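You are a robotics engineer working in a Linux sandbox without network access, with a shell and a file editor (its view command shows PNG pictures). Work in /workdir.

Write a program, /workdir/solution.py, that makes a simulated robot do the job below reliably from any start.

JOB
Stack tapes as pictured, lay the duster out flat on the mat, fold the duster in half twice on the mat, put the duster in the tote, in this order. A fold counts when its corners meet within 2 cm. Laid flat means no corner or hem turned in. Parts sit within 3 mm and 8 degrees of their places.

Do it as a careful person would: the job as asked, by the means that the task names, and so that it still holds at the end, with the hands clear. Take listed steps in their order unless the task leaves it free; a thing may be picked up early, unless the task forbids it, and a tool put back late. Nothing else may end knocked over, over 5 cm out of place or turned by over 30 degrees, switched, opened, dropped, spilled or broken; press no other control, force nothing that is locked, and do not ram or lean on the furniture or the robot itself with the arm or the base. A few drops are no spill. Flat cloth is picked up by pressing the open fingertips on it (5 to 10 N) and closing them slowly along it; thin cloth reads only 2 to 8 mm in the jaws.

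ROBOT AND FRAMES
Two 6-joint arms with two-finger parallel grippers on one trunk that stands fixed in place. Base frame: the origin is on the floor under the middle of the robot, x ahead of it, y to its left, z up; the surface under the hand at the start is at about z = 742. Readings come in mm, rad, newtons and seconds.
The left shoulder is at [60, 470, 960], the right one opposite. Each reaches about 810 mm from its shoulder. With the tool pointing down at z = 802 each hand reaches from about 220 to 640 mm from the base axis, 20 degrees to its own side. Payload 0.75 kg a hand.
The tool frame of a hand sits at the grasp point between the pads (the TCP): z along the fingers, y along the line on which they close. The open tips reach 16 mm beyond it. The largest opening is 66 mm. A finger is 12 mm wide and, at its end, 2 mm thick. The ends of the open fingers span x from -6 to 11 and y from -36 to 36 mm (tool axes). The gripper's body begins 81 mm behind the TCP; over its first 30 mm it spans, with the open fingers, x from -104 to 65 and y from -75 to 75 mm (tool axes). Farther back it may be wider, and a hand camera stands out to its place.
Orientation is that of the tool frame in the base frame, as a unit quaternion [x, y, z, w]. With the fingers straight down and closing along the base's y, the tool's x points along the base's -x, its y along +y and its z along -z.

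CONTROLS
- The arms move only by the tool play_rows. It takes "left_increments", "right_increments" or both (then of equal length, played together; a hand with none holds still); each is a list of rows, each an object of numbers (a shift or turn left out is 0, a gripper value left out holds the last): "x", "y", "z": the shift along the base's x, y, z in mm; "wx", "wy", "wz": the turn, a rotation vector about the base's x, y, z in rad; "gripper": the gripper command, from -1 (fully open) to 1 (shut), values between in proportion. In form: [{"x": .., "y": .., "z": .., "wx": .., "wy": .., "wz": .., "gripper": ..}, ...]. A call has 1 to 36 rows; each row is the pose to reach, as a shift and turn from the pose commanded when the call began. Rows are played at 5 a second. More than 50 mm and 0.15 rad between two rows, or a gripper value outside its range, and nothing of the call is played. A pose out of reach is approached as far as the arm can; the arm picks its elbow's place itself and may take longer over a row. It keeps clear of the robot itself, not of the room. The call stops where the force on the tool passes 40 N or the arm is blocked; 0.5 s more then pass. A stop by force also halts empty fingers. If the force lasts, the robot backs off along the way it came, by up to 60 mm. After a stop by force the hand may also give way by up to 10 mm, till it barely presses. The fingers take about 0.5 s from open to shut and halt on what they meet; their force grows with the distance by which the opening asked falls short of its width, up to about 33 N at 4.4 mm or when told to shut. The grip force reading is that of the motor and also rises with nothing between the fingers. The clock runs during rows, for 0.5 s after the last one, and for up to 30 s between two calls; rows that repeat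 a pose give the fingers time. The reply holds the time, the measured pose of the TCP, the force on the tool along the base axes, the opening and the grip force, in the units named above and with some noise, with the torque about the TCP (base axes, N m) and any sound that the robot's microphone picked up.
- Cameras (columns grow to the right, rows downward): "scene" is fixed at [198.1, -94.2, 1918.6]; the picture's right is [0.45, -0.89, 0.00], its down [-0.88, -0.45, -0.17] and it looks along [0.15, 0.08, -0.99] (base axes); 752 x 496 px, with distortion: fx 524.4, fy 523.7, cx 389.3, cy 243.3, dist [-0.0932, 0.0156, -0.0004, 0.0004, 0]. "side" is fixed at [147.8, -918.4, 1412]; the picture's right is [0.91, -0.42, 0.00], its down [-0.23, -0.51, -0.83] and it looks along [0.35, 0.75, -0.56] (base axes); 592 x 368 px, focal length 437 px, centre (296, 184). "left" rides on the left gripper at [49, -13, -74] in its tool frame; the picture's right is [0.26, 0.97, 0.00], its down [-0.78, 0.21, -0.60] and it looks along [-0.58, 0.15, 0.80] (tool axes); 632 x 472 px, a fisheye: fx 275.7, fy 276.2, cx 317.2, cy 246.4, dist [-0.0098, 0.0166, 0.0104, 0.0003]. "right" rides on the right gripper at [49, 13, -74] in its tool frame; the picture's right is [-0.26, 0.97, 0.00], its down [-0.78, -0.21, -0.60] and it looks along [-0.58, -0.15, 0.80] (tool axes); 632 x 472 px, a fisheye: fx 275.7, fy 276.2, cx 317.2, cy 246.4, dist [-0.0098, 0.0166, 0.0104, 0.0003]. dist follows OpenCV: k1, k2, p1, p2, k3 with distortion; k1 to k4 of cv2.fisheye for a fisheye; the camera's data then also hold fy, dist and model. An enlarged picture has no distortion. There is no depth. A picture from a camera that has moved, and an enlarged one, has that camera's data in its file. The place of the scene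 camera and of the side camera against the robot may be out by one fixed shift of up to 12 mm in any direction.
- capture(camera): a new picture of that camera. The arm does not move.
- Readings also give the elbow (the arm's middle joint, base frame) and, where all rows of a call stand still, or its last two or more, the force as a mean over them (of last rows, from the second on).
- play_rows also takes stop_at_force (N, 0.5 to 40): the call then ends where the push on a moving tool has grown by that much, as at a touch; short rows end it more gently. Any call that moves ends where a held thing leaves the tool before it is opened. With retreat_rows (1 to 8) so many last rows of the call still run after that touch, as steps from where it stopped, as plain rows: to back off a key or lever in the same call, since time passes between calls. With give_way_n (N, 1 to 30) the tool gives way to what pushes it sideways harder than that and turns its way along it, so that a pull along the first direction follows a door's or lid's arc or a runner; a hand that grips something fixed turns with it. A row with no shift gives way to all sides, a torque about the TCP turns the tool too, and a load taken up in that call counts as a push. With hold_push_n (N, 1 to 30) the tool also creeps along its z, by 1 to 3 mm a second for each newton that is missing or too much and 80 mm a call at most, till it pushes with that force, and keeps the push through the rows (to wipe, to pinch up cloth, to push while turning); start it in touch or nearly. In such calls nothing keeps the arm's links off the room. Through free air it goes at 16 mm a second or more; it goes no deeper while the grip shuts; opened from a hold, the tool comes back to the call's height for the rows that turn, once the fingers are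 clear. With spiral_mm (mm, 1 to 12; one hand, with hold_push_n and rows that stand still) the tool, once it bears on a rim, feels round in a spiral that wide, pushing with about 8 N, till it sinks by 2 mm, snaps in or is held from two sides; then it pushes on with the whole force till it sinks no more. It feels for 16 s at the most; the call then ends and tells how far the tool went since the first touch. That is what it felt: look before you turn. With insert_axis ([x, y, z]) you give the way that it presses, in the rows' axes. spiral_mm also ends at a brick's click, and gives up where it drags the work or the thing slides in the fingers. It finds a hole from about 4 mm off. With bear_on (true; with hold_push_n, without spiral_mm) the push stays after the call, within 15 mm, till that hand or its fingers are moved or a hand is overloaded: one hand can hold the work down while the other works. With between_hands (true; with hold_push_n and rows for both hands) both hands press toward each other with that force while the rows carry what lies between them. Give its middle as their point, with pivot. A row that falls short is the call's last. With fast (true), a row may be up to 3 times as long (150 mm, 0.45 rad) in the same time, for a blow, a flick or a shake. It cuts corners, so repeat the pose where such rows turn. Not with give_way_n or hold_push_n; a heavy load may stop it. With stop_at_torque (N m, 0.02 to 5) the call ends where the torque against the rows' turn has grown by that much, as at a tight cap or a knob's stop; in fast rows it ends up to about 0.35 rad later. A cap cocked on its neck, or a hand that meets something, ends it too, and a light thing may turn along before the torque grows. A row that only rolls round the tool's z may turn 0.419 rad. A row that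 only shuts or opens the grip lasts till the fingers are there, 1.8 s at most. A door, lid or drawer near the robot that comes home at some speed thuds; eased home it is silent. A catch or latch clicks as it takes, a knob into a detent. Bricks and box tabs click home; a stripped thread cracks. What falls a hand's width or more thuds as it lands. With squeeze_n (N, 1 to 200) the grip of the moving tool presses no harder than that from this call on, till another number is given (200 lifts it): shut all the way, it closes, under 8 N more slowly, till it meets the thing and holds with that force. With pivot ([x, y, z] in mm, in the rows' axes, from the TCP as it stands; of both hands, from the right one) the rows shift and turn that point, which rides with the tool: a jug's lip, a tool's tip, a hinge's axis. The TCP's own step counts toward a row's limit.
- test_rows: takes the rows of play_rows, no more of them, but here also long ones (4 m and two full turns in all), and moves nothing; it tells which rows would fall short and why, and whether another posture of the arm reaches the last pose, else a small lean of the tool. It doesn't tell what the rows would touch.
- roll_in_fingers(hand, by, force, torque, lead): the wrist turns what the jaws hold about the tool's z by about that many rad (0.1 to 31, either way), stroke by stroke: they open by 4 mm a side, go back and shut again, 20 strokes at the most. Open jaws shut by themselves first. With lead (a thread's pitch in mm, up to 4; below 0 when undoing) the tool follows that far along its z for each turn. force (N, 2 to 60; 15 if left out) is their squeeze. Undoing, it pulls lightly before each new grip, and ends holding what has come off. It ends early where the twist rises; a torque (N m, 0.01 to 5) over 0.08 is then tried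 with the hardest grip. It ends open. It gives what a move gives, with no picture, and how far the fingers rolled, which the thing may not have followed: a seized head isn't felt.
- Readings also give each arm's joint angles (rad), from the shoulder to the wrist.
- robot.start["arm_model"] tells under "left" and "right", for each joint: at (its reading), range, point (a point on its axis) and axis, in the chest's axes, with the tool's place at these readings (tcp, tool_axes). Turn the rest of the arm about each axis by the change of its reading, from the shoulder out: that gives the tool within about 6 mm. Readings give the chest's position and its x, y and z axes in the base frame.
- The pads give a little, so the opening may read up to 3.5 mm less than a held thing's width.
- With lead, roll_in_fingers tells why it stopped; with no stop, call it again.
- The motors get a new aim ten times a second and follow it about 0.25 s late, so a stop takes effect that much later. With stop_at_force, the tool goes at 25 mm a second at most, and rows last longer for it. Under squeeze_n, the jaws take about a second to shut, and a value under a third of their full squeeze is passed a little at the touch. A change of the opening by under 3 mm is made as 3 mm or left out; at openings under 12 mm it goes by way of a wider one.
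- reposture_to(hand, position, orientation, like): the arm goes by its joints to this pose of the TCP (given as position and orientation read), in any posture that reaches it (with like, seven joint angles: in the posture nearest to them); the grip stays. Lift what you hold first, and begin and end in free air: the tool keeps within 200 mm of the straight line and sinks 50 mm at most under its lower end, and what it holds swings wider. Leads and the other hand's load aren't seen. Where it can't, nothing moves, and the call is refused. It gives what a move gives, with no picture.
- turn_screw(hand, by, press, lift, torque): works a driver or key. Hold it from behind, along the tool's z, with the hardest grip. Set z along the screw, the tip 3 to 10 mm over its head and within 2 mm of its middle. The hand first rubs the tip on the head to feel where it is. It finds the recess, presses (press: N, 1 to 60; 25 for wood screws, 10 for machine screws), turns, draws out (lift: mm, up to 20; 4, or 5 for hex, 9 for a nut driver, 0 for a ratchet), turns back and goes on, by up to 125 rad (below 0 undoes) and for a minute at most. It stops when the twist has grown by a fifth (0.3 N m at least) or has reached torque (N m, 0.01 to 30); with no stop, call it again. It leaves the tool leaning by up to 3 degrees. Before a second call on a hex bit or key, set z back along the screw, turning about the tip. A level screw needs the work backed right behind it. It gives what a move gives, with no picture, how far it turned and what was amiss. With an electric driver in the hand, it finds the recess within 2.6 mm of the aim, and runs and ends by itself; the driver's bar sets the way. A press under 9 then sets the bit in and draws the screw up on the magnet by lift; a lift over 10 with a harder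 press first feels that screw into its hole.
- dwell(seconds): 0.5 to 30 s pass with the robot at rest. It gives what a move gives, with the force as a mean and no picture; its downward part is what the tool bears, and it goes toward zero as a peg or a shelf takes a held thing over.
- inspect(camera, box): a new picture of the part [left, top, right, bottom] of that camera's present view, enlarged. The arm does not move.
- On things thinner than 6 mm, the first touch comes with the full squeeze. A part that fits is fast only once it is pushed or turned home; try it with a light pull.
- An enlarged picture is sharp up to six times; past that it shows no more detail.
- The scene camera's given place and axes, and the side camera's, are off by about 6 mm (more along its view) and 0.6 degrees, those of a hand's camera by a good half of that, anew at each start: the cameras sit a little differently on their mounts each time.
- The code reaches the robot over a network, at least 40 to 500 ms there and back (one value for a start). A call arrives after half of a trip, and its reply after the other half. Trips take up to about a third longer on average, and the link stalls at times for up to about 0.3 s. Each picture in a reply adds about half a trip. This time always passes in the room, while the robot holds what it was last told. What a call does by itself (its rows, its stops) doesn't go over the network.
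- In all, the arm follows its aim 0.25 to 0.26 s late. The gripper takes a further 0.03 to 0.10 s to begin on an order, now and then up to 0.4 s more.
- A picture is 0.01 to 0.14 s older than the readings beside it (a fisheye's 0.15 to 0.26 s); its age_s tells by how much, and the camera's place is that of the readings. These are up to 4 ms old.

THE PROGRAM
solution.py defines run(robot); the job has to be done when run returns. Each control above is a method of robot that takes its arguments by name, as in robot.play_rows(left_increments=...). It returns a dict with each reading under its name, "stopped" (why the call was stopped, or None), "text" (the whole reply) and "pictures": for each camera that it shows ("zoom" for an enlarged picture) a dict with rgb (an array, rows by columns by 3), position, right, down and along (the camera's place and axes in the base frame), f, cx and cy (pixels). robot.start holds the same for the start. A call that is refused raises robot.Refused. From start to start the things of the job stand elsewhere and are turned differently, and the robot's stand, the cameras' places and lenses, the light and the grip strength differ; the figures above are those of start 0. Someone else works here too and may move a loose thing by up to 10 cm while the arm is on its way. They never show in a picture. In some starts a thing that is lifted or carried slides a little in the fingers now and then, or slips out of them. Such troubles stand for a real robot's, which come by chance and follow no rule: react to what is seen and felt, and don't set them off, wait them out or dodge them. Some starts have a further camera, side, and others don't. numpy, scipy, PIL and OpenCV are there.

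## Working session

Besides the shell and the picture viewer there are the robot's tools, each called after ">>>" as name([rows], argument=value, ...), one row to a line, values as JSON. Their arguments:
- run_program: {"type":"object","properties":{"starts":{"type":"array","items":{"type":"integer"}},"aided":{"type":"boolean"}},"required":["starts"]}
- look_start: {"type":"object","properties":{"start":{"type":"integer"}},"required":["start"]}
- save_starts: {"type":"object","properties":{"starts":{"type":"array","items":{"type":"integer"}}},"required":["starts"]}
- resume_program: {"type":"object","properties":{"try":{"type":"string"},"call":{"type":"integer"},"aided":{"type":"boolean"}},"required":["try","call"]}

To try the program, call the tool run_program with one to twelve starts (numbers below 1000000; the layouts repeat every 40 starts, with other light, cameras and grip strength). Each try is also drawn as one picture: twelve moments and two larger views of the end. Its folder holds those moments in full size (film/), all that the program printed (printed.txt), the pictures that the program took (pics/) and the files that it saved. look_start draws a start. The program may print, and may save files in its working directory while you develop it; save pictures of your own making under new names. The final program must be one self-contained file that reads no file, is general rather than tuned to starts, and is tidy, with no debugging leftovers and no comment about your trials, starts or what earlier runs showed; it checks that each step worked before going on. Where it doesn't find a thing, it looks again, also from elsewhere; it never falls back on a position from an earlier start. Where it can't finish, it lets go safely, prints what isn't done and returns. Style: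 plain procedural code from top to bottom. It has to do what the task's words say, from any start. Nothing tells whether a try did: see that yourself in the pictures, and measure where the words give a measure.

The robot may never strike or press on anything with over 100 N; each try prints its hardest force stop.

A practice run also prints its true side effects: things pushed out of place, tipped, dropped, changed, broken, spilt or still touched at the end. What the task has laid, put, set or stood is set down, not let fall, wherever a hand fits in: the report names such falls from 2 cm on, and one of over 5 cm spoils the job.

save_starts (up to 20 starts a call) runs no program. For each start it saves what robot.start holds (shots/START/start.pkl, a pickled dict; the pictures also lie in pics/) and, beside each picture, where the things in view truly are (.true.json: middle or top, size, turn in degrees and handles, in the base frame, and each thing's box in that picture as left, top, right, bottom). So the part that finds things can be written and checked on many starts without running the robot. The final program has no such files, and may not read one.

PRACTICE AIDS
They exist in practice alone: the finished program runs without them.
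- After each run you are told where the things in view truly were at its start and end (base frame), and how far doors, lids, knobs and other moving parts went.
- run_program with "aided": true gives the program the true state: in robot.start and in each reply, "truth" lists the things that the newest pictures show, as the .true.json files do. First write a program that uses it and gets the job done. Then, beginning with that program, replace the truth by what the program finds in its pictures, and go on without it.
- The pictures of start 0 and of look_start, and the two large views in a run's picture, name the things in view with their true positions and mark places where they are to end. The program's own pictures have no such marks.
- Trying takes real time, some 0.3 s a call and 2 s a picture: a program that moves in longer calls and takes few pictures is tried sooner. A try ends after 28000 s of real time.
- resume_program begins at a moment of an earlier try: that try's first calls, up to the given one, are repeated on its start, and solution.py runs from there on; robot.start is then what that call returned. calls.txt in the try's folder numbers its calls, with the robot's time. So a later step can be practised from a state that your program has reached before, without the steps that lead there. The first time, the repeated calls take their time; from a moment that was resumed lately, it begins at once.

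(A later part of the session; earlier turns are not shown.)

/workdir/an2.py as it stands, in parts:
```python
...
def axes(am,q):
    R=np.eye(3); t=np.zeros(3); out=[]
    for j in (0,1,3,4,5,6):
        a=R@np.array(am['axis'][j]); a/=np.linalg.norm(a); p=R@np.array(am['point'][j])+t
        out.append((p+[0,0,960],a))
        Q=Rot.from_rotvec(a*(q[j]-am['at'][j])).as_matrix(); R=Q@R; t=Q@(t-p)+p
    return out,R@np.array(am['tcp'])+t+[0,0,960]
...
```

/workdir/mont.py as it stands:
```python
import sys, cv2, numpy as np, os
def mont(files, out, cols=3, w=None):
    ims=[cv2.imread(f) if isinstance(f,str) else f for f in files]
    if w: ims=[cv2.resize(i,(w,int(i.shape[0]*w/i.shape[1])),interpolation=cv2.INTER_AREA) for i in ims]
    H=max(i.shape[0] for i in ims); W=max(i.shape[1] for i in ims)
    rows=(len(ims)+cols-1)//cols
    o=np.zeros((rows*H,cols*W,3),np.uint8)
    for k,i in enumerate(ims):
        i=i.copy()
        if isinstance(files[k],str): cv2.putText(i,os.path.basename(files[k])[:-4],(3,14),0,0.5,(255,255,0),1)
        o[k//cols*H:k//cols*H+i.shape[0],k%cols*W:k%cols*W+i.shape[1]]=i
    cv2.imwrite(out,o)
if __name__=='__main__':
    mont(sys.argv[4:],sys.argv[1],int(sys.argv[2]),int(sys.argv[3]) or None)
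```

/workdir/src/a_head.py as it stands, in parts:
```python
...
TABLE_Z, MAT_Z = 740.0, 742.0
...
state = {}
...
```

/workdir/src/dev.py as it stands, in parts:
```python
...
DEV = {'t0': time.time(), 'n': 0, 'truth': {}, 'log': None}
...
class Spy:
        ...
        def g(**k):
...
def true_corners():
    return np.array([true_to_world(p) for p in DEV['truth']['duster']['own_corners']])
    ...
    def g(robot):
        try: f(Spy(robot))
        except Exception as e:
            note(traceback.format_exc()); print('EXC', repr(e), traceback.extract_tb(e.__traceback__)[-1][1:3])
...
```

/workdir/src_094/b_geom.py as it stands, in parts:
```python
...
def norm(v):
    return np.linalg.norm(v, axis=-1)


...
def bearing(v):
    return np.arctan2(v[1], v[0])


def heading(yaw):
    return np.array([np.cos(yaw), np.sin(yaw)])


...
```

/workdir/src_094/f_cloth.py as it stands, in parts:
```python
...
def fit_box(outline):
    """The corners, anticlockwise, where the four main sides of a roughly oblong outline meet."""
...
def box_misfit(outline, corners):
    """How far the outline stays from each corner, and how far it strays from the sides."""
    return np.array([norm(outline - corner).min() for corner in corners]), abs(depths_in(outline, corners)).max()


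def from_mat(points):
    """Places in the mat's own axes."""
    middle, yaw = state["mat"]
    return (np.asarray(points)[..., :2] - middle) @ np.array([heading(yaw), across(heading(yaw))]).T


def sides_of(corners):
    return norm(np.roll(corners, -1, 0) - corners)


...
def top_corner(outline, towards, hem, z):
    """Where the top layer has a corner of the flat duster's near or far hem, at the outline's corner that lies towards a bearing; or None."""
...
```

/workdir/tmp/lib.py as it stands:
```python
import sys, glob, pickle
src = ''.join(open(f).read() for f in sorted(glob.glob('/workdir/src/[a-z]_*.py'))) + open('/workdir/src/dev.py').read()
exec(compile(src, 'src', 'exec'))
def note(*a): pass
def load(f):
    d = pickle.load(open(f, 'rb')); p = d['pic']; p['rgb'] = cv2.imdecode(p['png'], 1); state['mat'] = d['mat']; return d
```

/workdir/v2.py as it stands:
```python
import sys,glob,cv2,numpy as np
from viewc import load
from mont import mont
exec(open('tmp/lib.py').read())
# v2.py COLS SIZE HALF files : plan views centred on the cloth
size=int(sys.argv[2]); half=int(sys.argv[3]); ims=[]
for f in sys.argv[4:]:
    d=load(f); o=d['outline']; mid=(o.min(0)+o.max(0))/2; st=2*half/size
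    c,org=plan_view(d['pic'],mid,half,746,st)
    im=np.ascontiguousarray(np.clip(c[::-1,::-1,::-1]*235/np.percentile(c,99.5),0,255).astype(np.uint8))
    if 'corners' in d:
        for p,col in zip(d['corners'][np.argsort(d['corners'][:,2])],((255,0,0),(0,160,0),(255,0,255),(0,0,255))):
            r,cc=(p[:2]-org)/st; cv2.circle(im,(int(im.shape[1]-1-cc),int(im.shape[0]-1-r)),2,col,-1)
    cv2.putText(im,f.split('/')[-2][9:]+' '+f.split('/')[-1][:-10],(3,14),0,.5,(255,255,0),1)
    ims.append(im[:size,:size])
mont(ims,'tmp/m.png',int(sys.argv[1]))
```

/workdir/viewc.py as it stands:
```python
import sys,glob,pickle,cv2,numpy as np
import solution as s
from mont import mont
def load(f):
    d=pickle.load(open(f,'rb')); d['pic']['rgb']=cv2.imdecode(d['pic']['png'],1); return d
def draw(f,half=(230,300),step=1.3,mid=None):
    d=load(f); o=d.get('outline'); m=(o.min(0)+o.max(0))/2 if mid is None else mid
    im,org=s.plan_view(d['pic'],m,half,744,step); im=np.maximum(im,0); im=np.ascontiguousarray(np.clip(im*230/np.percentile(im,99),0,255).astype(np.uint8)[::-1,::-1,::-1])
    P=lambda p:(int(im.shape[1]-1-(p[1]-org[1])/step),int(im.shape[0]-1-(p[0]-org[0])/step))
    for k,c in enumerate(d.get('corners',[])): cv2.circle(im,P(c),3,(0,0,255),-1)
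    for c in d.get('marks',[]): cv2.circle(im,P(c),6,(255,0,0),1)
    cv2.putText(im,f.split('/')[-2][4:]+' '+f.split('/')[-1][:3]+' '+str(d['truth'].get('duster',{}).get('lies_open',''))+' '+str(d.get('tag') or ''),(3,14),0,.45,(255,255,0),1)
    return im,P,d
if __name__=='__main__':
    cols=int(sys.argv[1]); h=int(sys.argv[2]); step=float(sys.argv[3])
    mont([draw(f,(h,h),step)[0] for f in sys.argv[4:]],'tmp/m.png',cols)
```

```bash
cd /workdir && python3 v2.py 5 330 125 runs/094_start42/342_cloth.pkl runs/094_start46/388_cloth.pkl runs/094_start50/329_cloth.pkl runs/094_start54/333_cloth.pkl runs/094_start56/372_cloth.pkl runs/094_start42/375_cloth.pkl runs/094_start46/424_cloth.pkl runs/094_start50/362_cloth.pkl runs/094_start54/369_cloth.pkl runs/094_start56/408_cloth.pkl
```

```text
(no output)
```

View /workdir/tmp/m.png

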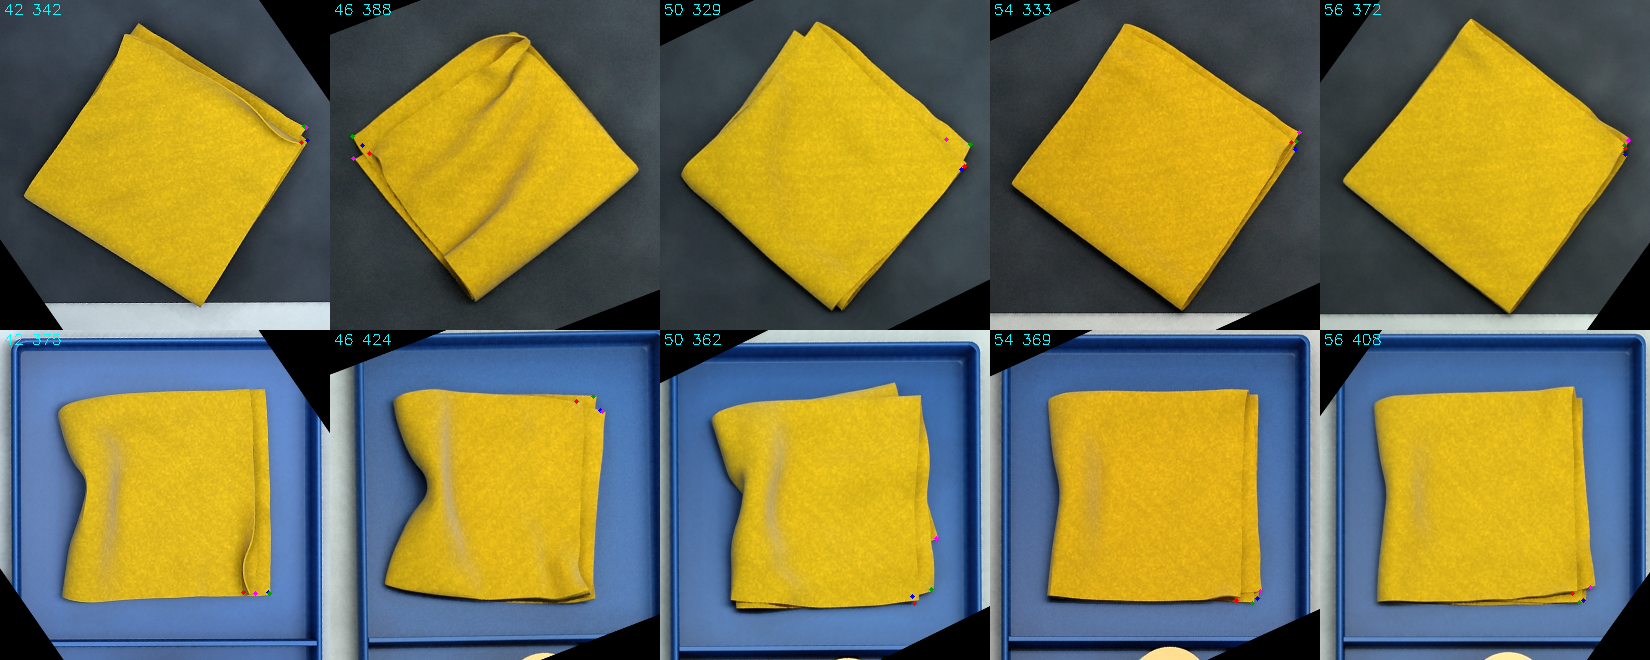

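```bash
cd /workdir && cat > tmp/an3.py <<'EOF'
exec(open('/workdir/tmp/lib.py').read())
for f in sorted(glob.glob('/workdir/runs/*/*_p_top.pkl')):
    d=load(f)
    if d['hem']!='far' or 'duster' not in d['truth']: continue
    DEV['truth']=d['truth']; c=true_corners()
    pic=d['pic']; corner,axes=d['corner'],d['axes']; state['weave']=d['weave']
    n=int(f.split('/')[-1][:3]); cl=[g for g in sorted(glob.glob(os.path.dirname(f)+'/*_cloth.pkl')) if n-4<=int(g.split('/')[-1][:3])<=n]
    if not cl: continue
    o=load(cl[-1])['outline']
    tote=from_mat(corner)[1]<-200
    look_closely=lambda *a: pic
    sc=[]
    def note(*a): sc.append(a)
    keep_pic=lambda *a,**k: None
    T=top_corner(o,bearing(-axes.sum(0)),'far',MAT_Z+(11 if tote else 9))
    near=o[norm(o-corner)<60]
    E=[near[(near@-(heading(a)@axes)).argmax()] for a in (0.4,1.17)]
    P=np.array(E+([] if T is None else [T]))
    b=fit_box(o); gaps,stray=box_misfit(o,b)
    print(f.split('/')[3],n,'T' if tote else 'M',sc[0][2],'est %2.0f'%norm(P[:,None]-P[None]).max(),'true2 %2.0f true3 %2.0f'%(norm(c[:,None,:2]-c[None,:,:2]).max(),norm(c[:,None]-c[None]).max()),'Terr',None if T is None else norm(c[c[:,2].argmax(),:2]-T).round(),'Eerr',[float(norm(c[:,:2]-e).min().round()) for e in E],'sides',sides_of(b).round(),'stray %.0f'%stray)
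EOF
python3 tmp/an3.py
```

```text
Traceback (most recent call last):
  File "/workdir/tmp/an3.py", line 4, in <module>
    if d['hem']!='far' or 'duster' not in d['truth']: continue
       ~^^^^^^^
KeyError: 'hem'
```

```bash
cd /workdir && sed -i "s/d\['hem'\]!='far'/d.get('hem')!='far'/" tmp/an3.py && python3 tmp/an3.py
```

```text
067_start0 434 M score 0.68 fine 0.46 est  5 true2 23 true3 31 Terr 8.0 Eerr [2.0, 1.0] sides [161. 155. 171. 156.] stray 11
067_start0 452 M score 0.23 fine 0.14 est  1 true2 20 true3 25 Terr None Eerr [1.0, 1.0] sides [164. 157. 163. 161.] stray 13
067_start0 485 T score 0.62 fine 0.38 est  6 true2 17 true3 22 Terr 6.0 Eerr [7.0, 6.0] sides [155. 158. 160. 156.] stray 14
067_start1 101 T score 0.53 fine 0.16 est 12 true2 21 true3 21 Terr 13.0 Eerr [4.0, 2.0] sides [155. 147. 164. 149.] stray 15
067_start1 512 M score 0.19 fine 0.14 est 13 true2 185 true3 185 Terr None Eerr [1.0, 11.0] sides [162. 156. 163. 161.] stray 12
067_start1 545 T score 0.18 fine 0.24 est  4 true2 185 true3 186 Terr None Eerr [2.0, 3.0] sides [152. 147. 164. 153.] stray 10
067_start1 986 M score 0.23 fine 0.23 est  1 true2 29 true3 30 Terr None Eerr [1.0, 1.0] sides [161. 161. 159. 160.] stray 4
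067_start10 524 M score 0.44 fine 0.42 est 18 true2 21 true3 22 Terr 7.0 Eerr [2.0, 2.0] sides [157. 148. 160. 157.] stray 6
067_start10 542 M score 0.69 fine 0.50 est 17 true2 21 true3 22 Terr 6.0 Eerr [2.0, 3.0] sides [158. 144. 163. 171.] stray 10
067_start10 574 T score 0.72 fine 0.62 est 28 true2 26 true3 26 Terr 17.0 Eerr [4.0, 2.0] sides [152. 146. 161. 160.] stray 13
067_start10 946 M score 0.58 fine 0.69 est  5 true2 16 true3 16 Terr 3.0 Eerr [1.0, 3.0] sides [153. 171. 155. 162.] stray 8
067_start10 964 M score 0.19 fine 0.00 est  2 true2 12 true3 12 Terr None Eerr [1.0, 1.0] sides [149. 157. 160. 164.] stray 5
067_start10 997 T score 0.41 fine 0.55 est 25 true2 25 true3 25 Terr 2.0 Eerr [4.0, 4.0] sides [152. 150. 165. 160.] stray 17
067_start17 101 M score 0.20 fine 0.26 est 54 true2 66 true3 73 Terr None Eerr [4.0, 20.0] sides [137. 196. 155. 151.] stray 28
067_start2 361 M score 0.17 fine 0.00 est 41 true2 38 true3 55 Terr None Eerr [15.0, 11.0] sides [164. 134. 164. 173.] stray 17
067_start3 406 M score 0.42 fine 0.20 est 12 true2 26 true3 27 Terr 9.0 Eerr [2.0, 1.0] sides [162. 162. 160. 159.] stray 4
067_start3 423 M score 0.61 fine 0.37 est 20 true2 28 true3 29 Terr 9.0 Eerr [1.0, 2.0] sides [157. 160. 176. 159.] stray 6
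067_start3 441 M score 0.69 fine 0.55 est 15 true2 17 true3 18 Terr 10.0 Eerr [2.0, 2.0] sides [150. 163. 172. 158.] stray 4
067_start3 473 T score 0.62 fine 0.40 est  4 true2 18 true3 18 Terr 8.0 Eerr [3.0, 2.0] sides [158. 156. 148. 161.] stray 8
067_start3 770 M score 0.64 fine 0.60 est 23 true2 22 true3 25 Terr 3.0 Eerr [3.0, 1.0] sides [160. 154. 162. 162.] stray 10
067_start3 786 M score 0.70 fine 0.63 est 20 true2 20 true3 23 Terr 2.0 Eerr [3.0, 3.0] sides [160. 155. 159. 170.] stray 9
067_start3 818 T score 0.61 fine 0.47 est 33 true2 30 true3 31 Terr 1.0 Eerr [4.0, 2.0] sides [154. 149. 167. 168.] stray 18
067_start5 489 M score 0.20 fine 0.29 est  4 true2 22 true3 29 Terr None Eerr [1.0, 2.0] sides [160. 150. 160. 167.] stray 5
067_start5 521 T score 0.28 fine 0.21 est  5 true2 25 true3 31 Terr None Eerr [2.0, 3.0] sides [154. 134. 157. 143.] stray 13
067_start5 710 M score 0.25 fine 0.17 est  1 true2 17 true3 20 Terr None Eerr [4.0, 4.0] sides [148. 170. 161. 162.] stray 8
067_start5 743 T score 0.27 fine 0.25 est  2 true2 31 true3 36 Terr None Eerr [2.0, 1.0] sides [153. 143. 157. 160.] stray 5
067_start6 125 M score 0.65 fine 0.56 est 21 true2 24 true3 30 Terr 5.0 Eerr [2.0, 0.0] sides [160. 171. 162. 156.] stray 12
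067_start6 127 M score 0.72 fine 0.56 est 27 true2 26 true3 29 Terr 4.0 Eerr [2.0, 5.0] sides [151. 161. 170. 161.] stray 11
067_start6 129 M score 0.57 fine 0.67 est 24 true2 28 true3 29 Terr 5.0 Eerr [2.0, 5.0] sides [153. 162. 169. 162.] stray 11
067_start6 132 T score 0.65 fine 0.46 est 27 true2 23 true3 26 Terr 4.0 Eerr [4.0, 1.0] sides [156. 149. 150. 171.] stray 11
067_start6 463 M score 0.46 fine 0.79 est 33 true2 32 true3 33 Terr 24.0 Eerr [1.0, 1.0] sides [151. 160. 172. 157.] stray 3
067_start6 481 M score 0.64 fine 0.79 est 29 true2 31 true3 33 Terr 28.0 Eerr [2.0, 1.0] sides [163. 162. 187. 155.] stray 16
067_start6 499 M score 0.54 fine 0.19 est 41 true2 28 true3 30 Terr 20.0 Eerr [21.0, 1.0] sides [165. 156. 184. 158.] stray 15
067_start6 778 M score 0.28 fine 0.18 est 35 true2 24 true3 30 Terr None Eerr [13.0, 6.0] sides [157. 154. 172. 156.] stray 13
067_start6 810 T score 0.25 fine 0.25 est 51 true2 45 true3 46 Terr None Eerr [8.0, 3.0] sides [153. 147. 161. 180.] stray 19
067_start7 363 M score 0.56 fine 0.33 est 22 true2 35 true3 35 Terr 17.0 Eerr [1.0, 1.0] sides [159. 161. 152. 157.] stray 7
067_start7 380 M score 0.76 fine 0.46 est 34 true2 26 true3 26 Terr 14.0 Eerr [1.0, 7.0] sides [156. 160. 168. 162.] stray 13
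067_start7 412 T score 0.61 fine 0.32 est 27 true2 26 true3 26 Terr 13.0 Eerr [4.0, 2.0] sides [161. 155. 172. 159.] stray 17
067_start7 823 M score 0.68 fine 0.55 est 11 true2 15 true3 19 Terr 11.0 Eerr [2.0, 2.0] sides [157. 161. 170. 157.] stray 11
067_start7 841 M score 0.60 fine 0.58 est  2 true2 17 true3 20 Terr 14.0 Eerr [3.0, 3.0] sides [158. 159. 163. 159.] stray 3
067_start7 872 T score 0.62 fine 0.58 est 23 true2 26 true3 28 Terr 11.0 Eerr [5.0, 2.0] sides [162. 151. 170. 161.] stray 12
067_start9 501 M score 0.62 fine 0.49 est 14 true2 34 true3 36 Terr 3.0 Eerr [2.0, 1.0] sides [155. 169. 160. 157.] stray 7
067_start9 519 M score 0.61 fine 0.56 est 19 true2 29 true3 30 Terr 1.0 Eerr [3.0, 1.0] sides [153. 164. 169. 157.] stray 10
067_start9 552 T score 0.43 fine 0.27 est 18 true2 22 true3 32 Terr 5.0 Eerr [11.0, 4.0] sides [159. 150. 163. 167.] stray 7
074_start3 338 M score 0.21 fine 0.26 est  8 true2 316 true3 316 Terr None Eerr [9.0, 2.0] sides [162. 307. 162. 324.] stray 10
075_start3 338 M score 0.19 fine 0.18 est  4 true2 314 true3 314 Terr None Eerr [6.0, 2.0] sides [165. 310. 159. 328.] stray 9
076_start3 373 M score 0.19 fine 0.21 est 39 true2 38 true3 39 Terr None Eerr [1.0, 1.0] sides [160. 146. 161. 168.] stray 14
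076_start3 408 T score 0.49 fine 0.66 est 29 true2 25 true3 25 Terr 18.0 Eerr [8.0, 2.0] sides [136. 152. 157. 155.] stray 12
078_start2 372 M score 0.67 fine 0.69 est 20 true2 15 true3 16 Terr 17.0 Eerr [2.0, 4.0] sides [159. 158. 158. 159.] stray 5
078_start2 406 T score 0.52 fine 0.35 est 19 true2 23 true3 24 Terr 17.0 Eerr [0.0, 3.0] sides [158. 157. 155. 150.] stray 9
079_start3 376 M score 0.32 fine 0.28 est  2 true2 29 true3 29 Terr None Eerr [2.0, 1.0] sides [161. 153. 158. 169.] stray 5
079_start3 410 T score 0.46 fine 0.40 est 21 true2 27 true3 27 Terr 10.0 Eerr [6.0, 2.0] sides [137. 155. 167. 152.] stray 17
080_start3 378 M score 0.45 fine 0.57 est  6 true2 10 true3 16 Terr 9.0 Eerr [2.0, 1.0] sides [161. 156. 160. 159.] stray 2
081_start40 384 M score 0.20 fine 0.00 est  2 true2 61 true3 61 Terr None Eerr [1.0, 2.0] sides [155. 157. 156. 162.] stray 16
081_start40 418 T score 0.22 fine 0.70 est  1 true2 54 true3 54 Terr None Eerr [0.0, 1.0] sides [162. 169. 104. 138.] stray 37
081_start40 450 T score 0.23 fine 0.24 est  3 true2 99 true3 100 Terr None Eerr [1.0, 0.0] sides [154. 165. 162. 129.] stray 20
081_start40 483 T score 0.22 fine 0.23 est  2 true2 114 true3 114 Terr None Eerr [1.0, 1.0] sides [189. 159. 129. 146.] stray 10
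081_start41 111 M score 0.35 fine 0.42 est  5 true2 23 true3 25 Terr 4.0 Eerr [1.0, 2.0] sides [165. 163. 131. 157.] stray 4
081_start41 365 M score 0.55 fine 0.40 est 12 true2 30 true3 30 Terr 33.0 Eerr [2.0, 1.0] sides [161. 162. 158. 157.] stray 5
081_start41 399 T score 0.42 fine 0.53 est 40 true2 43 true3 47 Terr 47.0 Eerr [1.0, 10.0] sides [130. 152. 158. 157.] stray 20
081_start41 432 T score 0.32 fine 0.36 est 38 true2 46 true3 49 Terr None Eerr [1.0, 13.0] sides [151. 162. 150. 128.] stray 22
081_start41 465 T score 0.51 fine 0.52 est 62 true2 71 true3 72 Terr 51.0 Eerr [14.0, 5.0] sides [135. 143. 161. 152.] stray 25
081_start43 101 M score 0.46 fine 0.33 est 38 true2 26 true3 26 Terr 10.0 Eerr [3.0, 2.0] sides [159. 150. 160. 165.] stray 9
081_start43 104 T score 0.56 fine 0.42 est 26 true2 27 true3 28 Terr 31.0 Eerr [3.0, 2.0] sides [154. 146. 152. 156.] stray 7
081_start43 107 T score 0.62 fine 0.41 est 34 true2 32 true3 32 Terr 34.0 Eerr [1.0, 4.0] sides [152. 146. 161. 156.] stray 15
081_start43 110 T score 0.63 fine 0.44 est 37 true2 37 true3 37 Terr 35.0 Eerr [2.0, 3.0] sides [156. 145. 160. 158.] stray 17
081_start43 469 M score 0.22 fine 0.39 est 12 true2 16 true3 18 Terr None Eerr [2.0, 0.0] sides [156. 150. 159. 140.] stray 12
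081_start43 504 T score 0.36 fine 0.37 est 44 true2 59 true3 59 Terr 40.0 Eerr [5.0, 4.0] sides [117. 153. 153. 177.] stray 24
081_start43 537 T score 0.21 fine 0.00 est 51 true2 65 true3 66 Terr None Eerr [8.0, 4.0] sides [151. 168. 204. 128.] stray 26
081_start43 571 T score 0.32 fine 0.46 est 53 true2 55 true3 56 Terr None Eerr [7.0, 4.0] sides [161. 168. 185. 139.] stray 27
081_start44 409 M score 0.57 fine 0.65 est 23 true2 20 true3 20 Terr 18.0 Eerr [2.0, 4.0] sides [167. 161. 151. 157.] stray 13
081_start44 443 T score 0.49 fine 0.48 est 20 true2 71 true3 71 Terr 15.0 Eerr [1.0, 4.0] sides [147. 163. 145. 118.] stray 16
081_start44 477 T score 0.39 fine 0.52 est 20 true2 97 true3 97 Terr 18.0 Eerr [1.0, 5.0] sides [136. 161. 149. 135.] stray 14
081_start44 510 T score 0.39 fine 0.50 est 22 true2 101 true3 102 Terr 18.0 Eerr [2.0, 4.0] sides [142. 165. 150. 132.] stray 16
081_start45 566 M score 0.67 fine 0.33 est 16 true2 20 true3 20 Terr 25.0 Eerr [2.0, 1.0] sides [139. 163. 158. 164.] stray 6
081_start45 601 T score 0.27 fine 0.21 est 14 true2 47 true3 48 Terr None Eerr [1.0, 4.0] sides [154. 137. 144. 144.] stray 10
081_start45 634 T score 0.34 fine 0.23 est 29 true2 68 true3 68 Terr 26.0 Eerr [1.0, 4.0] sides [150. 152. 135. 151.] stray 12
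081_start45 667 T score 0.33 fine 0.42 est 26 true2 72 true3 74 Terr 26.0 Eerr [2.0, 6.0] sides [151. 153. 157. 131.] stray 13
081_start46 632 M score 0.47 fine 0.68 est 32 true2 24 true3 25 Terr 34.0 Eerr [3.0, 3.0] sides [156. 156. 162. 159.] stray 5
081_start46 666 T score 0.61 fine 0.82 est 37 true2 28 true3 29 Terr 39.0 Eerr [4.0, 3.0] sides [149. 156. 147. 151.] stray 14
081_start46 699 T score 0.36 fine 0.63 est 40 true2 34 true3 34 Terr 14.0 Eerr [4.0, 2.0] sides [156. 143. 128. 147.] stray 11
081_start46 732 T score 0.51 fine 0.67 est 40 true2 47 true3 47 Terr 13.0 Eerr [7.0, 3.0] sides [153. 147. 136. 141.] stray 13
081_start47 477 M score 0.19 fine 0.28 est 24 true2 39 true3 41 Terr None Eerr [0.0, 1.0] sides [164. 165. 162. 158.] stray 14
081_start47 511 T score 0.27 fine 0.15 est  1 true2 48 true3 48 Terr None Eerr [2.0, 1.0] sides [124. 142. 159. 155.] stray 12
081_start47 544 T score 0.18 fine 0.16 est 35 true2 64 true3 64 Terr None Eerr [1.0, 14.0] sides [139. 157. 147. 137.] stray 12
081_start47 578 T score 0.22 fine 0.18 est 29 true2 81 true3 81 Terr None Eerr [1.0, 1.0] sides [135. 157. 148. 150.] stray 13
081_start48 102 T score 0.48 fine 0.34 est 35 true2 34 true3 36 Terr 4.0 Eerr [4.0, 3.0] sides [153. 161. 155. 149.] stray 15
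081_start48 105 T score 0.30 fine 0.25 est 11 true2 44 true3 44 Terr None Eerr [12.0, 2.0] sides [147. 168. 152. 148.] stray 9
081_start48 415 M score 0.47 fine 0.46 est 35 true2 33 true3 33 Terr 11.0 Eerr [3.0, 11.0] sides [165. 160. 166. 158.] stray 14
081_start48 449 T score 0.71 fine 0.44 est 43 true2 34 true3 39 Terr 8.0 Eerr [2.0, 8.0] sides [151. 171. 167. 167.] stray 19
081_start48 481 T score 0.66 fine 0.41 est 42 true2 35 true3 39 Terr 5.0 Eerr [2.0, 6.0] sides [151. 162. 160. 165.] stray 16
081_start48 514 T score 0.59 fine 0.47 est 42 true2 35 true3 37 Terr 5.0 Eerr [1.0, 7.0] sides [150. 153. 159. 159.] stray 16
081_start48 956 M score 0.52 fine 0.25 est 29 true2 30 true3 36 Terr 5.0 Eerr [3.0, 2.0] sides [173. 163. 150. 157.] stray 13
081_start48 990 T score 0.62 fine 0.33 est 38 true2 37 true3 48 Terr 6.0 Eerr [6.0, 4.0] sides [155. 169. 153. 151.] stray 14
081_start52 656 M score 0.47 fine 0.53 est 28 true2 25 true3 26 Terr 3.0 Eerr [1.0, 2.0] sides [167. 165. 156. 155.] stray 9
081_start52 691 T score 0.50 fine 0.71 est 20 true2 26 true3 27 Terr 5.0 Eerr [8.0, 4.0] sides [154. 159. 155. 145.] stray 7
081_start52 724 T score 0.55 fine 0.70 est 29 true2 26 true3 27 Terr 4.0 Eerr [4.0, 3.0] sides [150. 162. 161. 137.] stray 13
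081_start52 757 T score 0.57 fine 0.65 est 30 true2 28 true3 28 Terr 4.0 Eerr [6.0, 5.0] sides [153. 152. 160. 127.] stray 14
083_start3 382 M score 0.64 fine 0.54 est 15 true2 14 true3 14 Terr 3.0 Eerr [1.0, 1.0] sides [161. 157. 163. 157.] stray 5
084_start3 382 M score 0.55 fine 0.54 est  5 true2 20 true3 21 Terr 2.0 Eerr [4.0, 2.0] sides [159. 154. 164. 160.] stray 5
094_start42 344 M score 0.39 fine 0.26 est 12 true2 12 true3 21 Terr 13.0 Eerr [2.0, 1.0] sides [157. 156. 158. 158.] stray 6
094_start42 377 T score 0.22 fine 0.16 est  2 true2 20 true3 27 Terr None Eerr [153.0, 154.0] sides [146. 155. 149. 155.] stray 11
094_start46 390 M score 0.42 fine 0.43 est 19 true2 18 true3 19 Terr 7.0 Eerr [1.0, 2.0] sides [161. 156. 161. 158.] stray 10
094_start46 426 T score 0.73 fine 0.79 est 17 true2 21 true3 21 Terr 5.0 Eerr [1.0, 0.0] sides [159. 148. 153. 139.] stray 16
094_start50 331 M score 0.74 fine 0.75 est 17 true2 25 true3 26 Terr 4.0 Eerr [1.0, 2.0] sides [165. 166. 162. 156.] stray 7
094_start50 364 T score 0.21 fine 0.15 est 21 true2 52 true3 52 Terr None Eerr [109.0, 121.0] sides [148. 167. 153. 151.] stray 11
094_start54 335 M score 0.78 fine 0.30 est 12 true2 13 true3 14 Terr 5.0 Eerr [1.0, 2.0] sides [162. 160. 156. 162.] stray 5
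094_start54 371 T score 0.20 fine 0.17 est  8 true2 19 true3 21 Terr None Eerr [149.0, 153.0] sides [154. 158. 151. 158.] stray 5
094_start56 374 M score 0.55 fine 0.33 est 14 true2 11 true3 14 Terr 8.0 Eerr [1.0, 2.0] sides [160. 157. 161. 162.] stray 6
094_start56 410 T score 0.18 fine 0.00 est 11 true2 15 true3 15 Terr None Eerr [143.0, 152.0] sides [159. 163. 149. 156.] stray 7
```

```bash
cd /workdir && sed -n 130,186p src/d_calib.py; cat tmp/ed.py chk.py
```

```text
ERROR_SPREAD = np.array([0.012] * 3 + [0.035] * 3 + [0.008, 0.008, 0.015] + [15, 15, 4] + [4] * 3 + [0.006] * 3)


def fit_errors(hand, slack=0.5):
    """Fit the arm's errors to all that its camera has seen of the mat's rim and of the fingers."""
    def misfit(scaled):
        errors = scaled * ERROR_SPREAD
        parts = [edge_misfit(pic, pic["edge"], hand_camera_pose(pic, errors)) for pic in state["views"][hand]]
        if hand in state["fingers"]:
            pic, edge = state["fingers"][hand]
            parts.append(0.5 * edge_misfit(pic, edge, mounted(camera_in_tool(pic), errors)))
        misses = np.concatenate(parts)
        return np.r_[slack * np.sign(misses) * np.sqrt(np.log1p((misses / slack) ** 2)), 0.5 * scaled]

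    state["errors"][hand] = ERROR_SPREAD * least_squares(misfit, state["errors"][hand] / ERROR_SPREAD, max_nfev=15).x


def calibrate_hand(hand):
    """Look at the mat from several poses and fit the arm's errors."""
    side = SIDE[hand]
    views = state["views"][hand]
    for x, y, height, twist, lean in ((-150, 150, 230, 0.0, 0.0), (-160, 130, 140, -0.9, 0.0), (-160, -20, 150, -0.3, 0.3),
                                      (-60, 60, 190, 0.5, 0.45), (-40, 180, 130, 0.9, 0.0), (20, 150, 150, 0.0, 0.3)):
        point = at(on_mat(x, side * y), MAT_Z + height)
        yaw = outward(hand, point) - side * twist
        move({hand: [reaching(hand, point, yaw, lean)]}, step=45, rest=4, widths={hand: OPENING})
        trust_reading(hand, 0.3)
        views.append(look(hand))
    state["fingers"][hand] = finger_edge(views)
    for width in (45, 25, 10, 4):
        for pic in views:
            pic["edge"] = mat_edge(pic, hand_camera_pose(pic, state["errors"][hand]), width)
        fit_errors(hand, max(0.6, width / 6))
    misses = np.concatenate([edge_misfit(pic, pic["edge"], hand_camera_pose(pic, state["errors"][hand])) for pic in views])
    return (abs(misses) < 1.5).sum() > 150


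def begin(robot):
    state.clear()
    start = robot.start
    state.update(robot=robot, reading=start, missed=[], cut={}, fingers={}, views={hand: [] for hand in HANDS},
                 errors={hand: np.zeros(18) for hand in HANDS},
                 shoulder={hand: np.add(start["chest position"], start["arm_model"][hand]["point"][1]) for hand in HANDS})
    state["aim"] = {hand: read_pose(hand) for hand in HANDS}


def calibrate():
    park()
    calibrate_scene()
    for hand in HANDS:
        if not any(calibrate_hand(hand) for _ in range(2)):
            raise Unfinished("the %s hand could not be calibrated" % hand)
        park([hand])


import re
def sub(path, a, b, count=1):
    s = open(path).read()
    assert a in s, (path, a)
    open(path, 'w').write(s.replace(a, b, count))
def cut(path, name, new=''):
    s = open(path).read()
    m = re.search(r'^def %s\(.*?(?=^def |^# -----|\Z)' % name, s, re.S | re.M)
    assert m, name
    open(path, 'w').write(s[:m.start()] + new + s[m.end():])
import ast, builtins, sys
src = open('solution.py').read(); tree = ast.parse(src)
top = set(dir(builtins))
for n in ast.walk(tree):
    if isinstance(n, (ast.Import, ast.ImportFrom)): top |= {(a.asname or a.name).split('.')[0] for a in n.names}
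for n in tree.body:
    if isinstance(n, (ast.FunctionDef, ast.ClassDef)): top.add(n.name)
    elif isinstance(n, ast.Assign): top |= {x.id for t in n.targets for x in ast.walk(t) if isinstance(x, ast.Name)}
used = set()
for f in tree.body:
    names = {x.id for x in ast.walk(f) if isinstance(x, ast.Name) and isinstance(x.ctx, ast.Load)}; used |= names
    if isinstance(f, (ast.FunctionDef, ast.ClassDef)):
        local = {x.id for x in ast.walk(f) if isinstance(x, ast.Name) and not isinstance(x.ctx, ast.Load)} | {x.arg for x in ast.walk(f) if isinstance(x, ast.arg)} | {x.name for x in ast.walk(f) if isinstance(x, (ast.FunctionDef, ast.ExceptHandler))}
        if names - local - top: print('undefined in', f.name, names - local - top)
        if len(sys.argv) > 1 and local - names - {f.name, '_', None}: print('unused local in', f.name, local - names - {f.name, '_'})
if len(sys.argv) > 1: print('unused', top - used - set(dir(builtins)))
```

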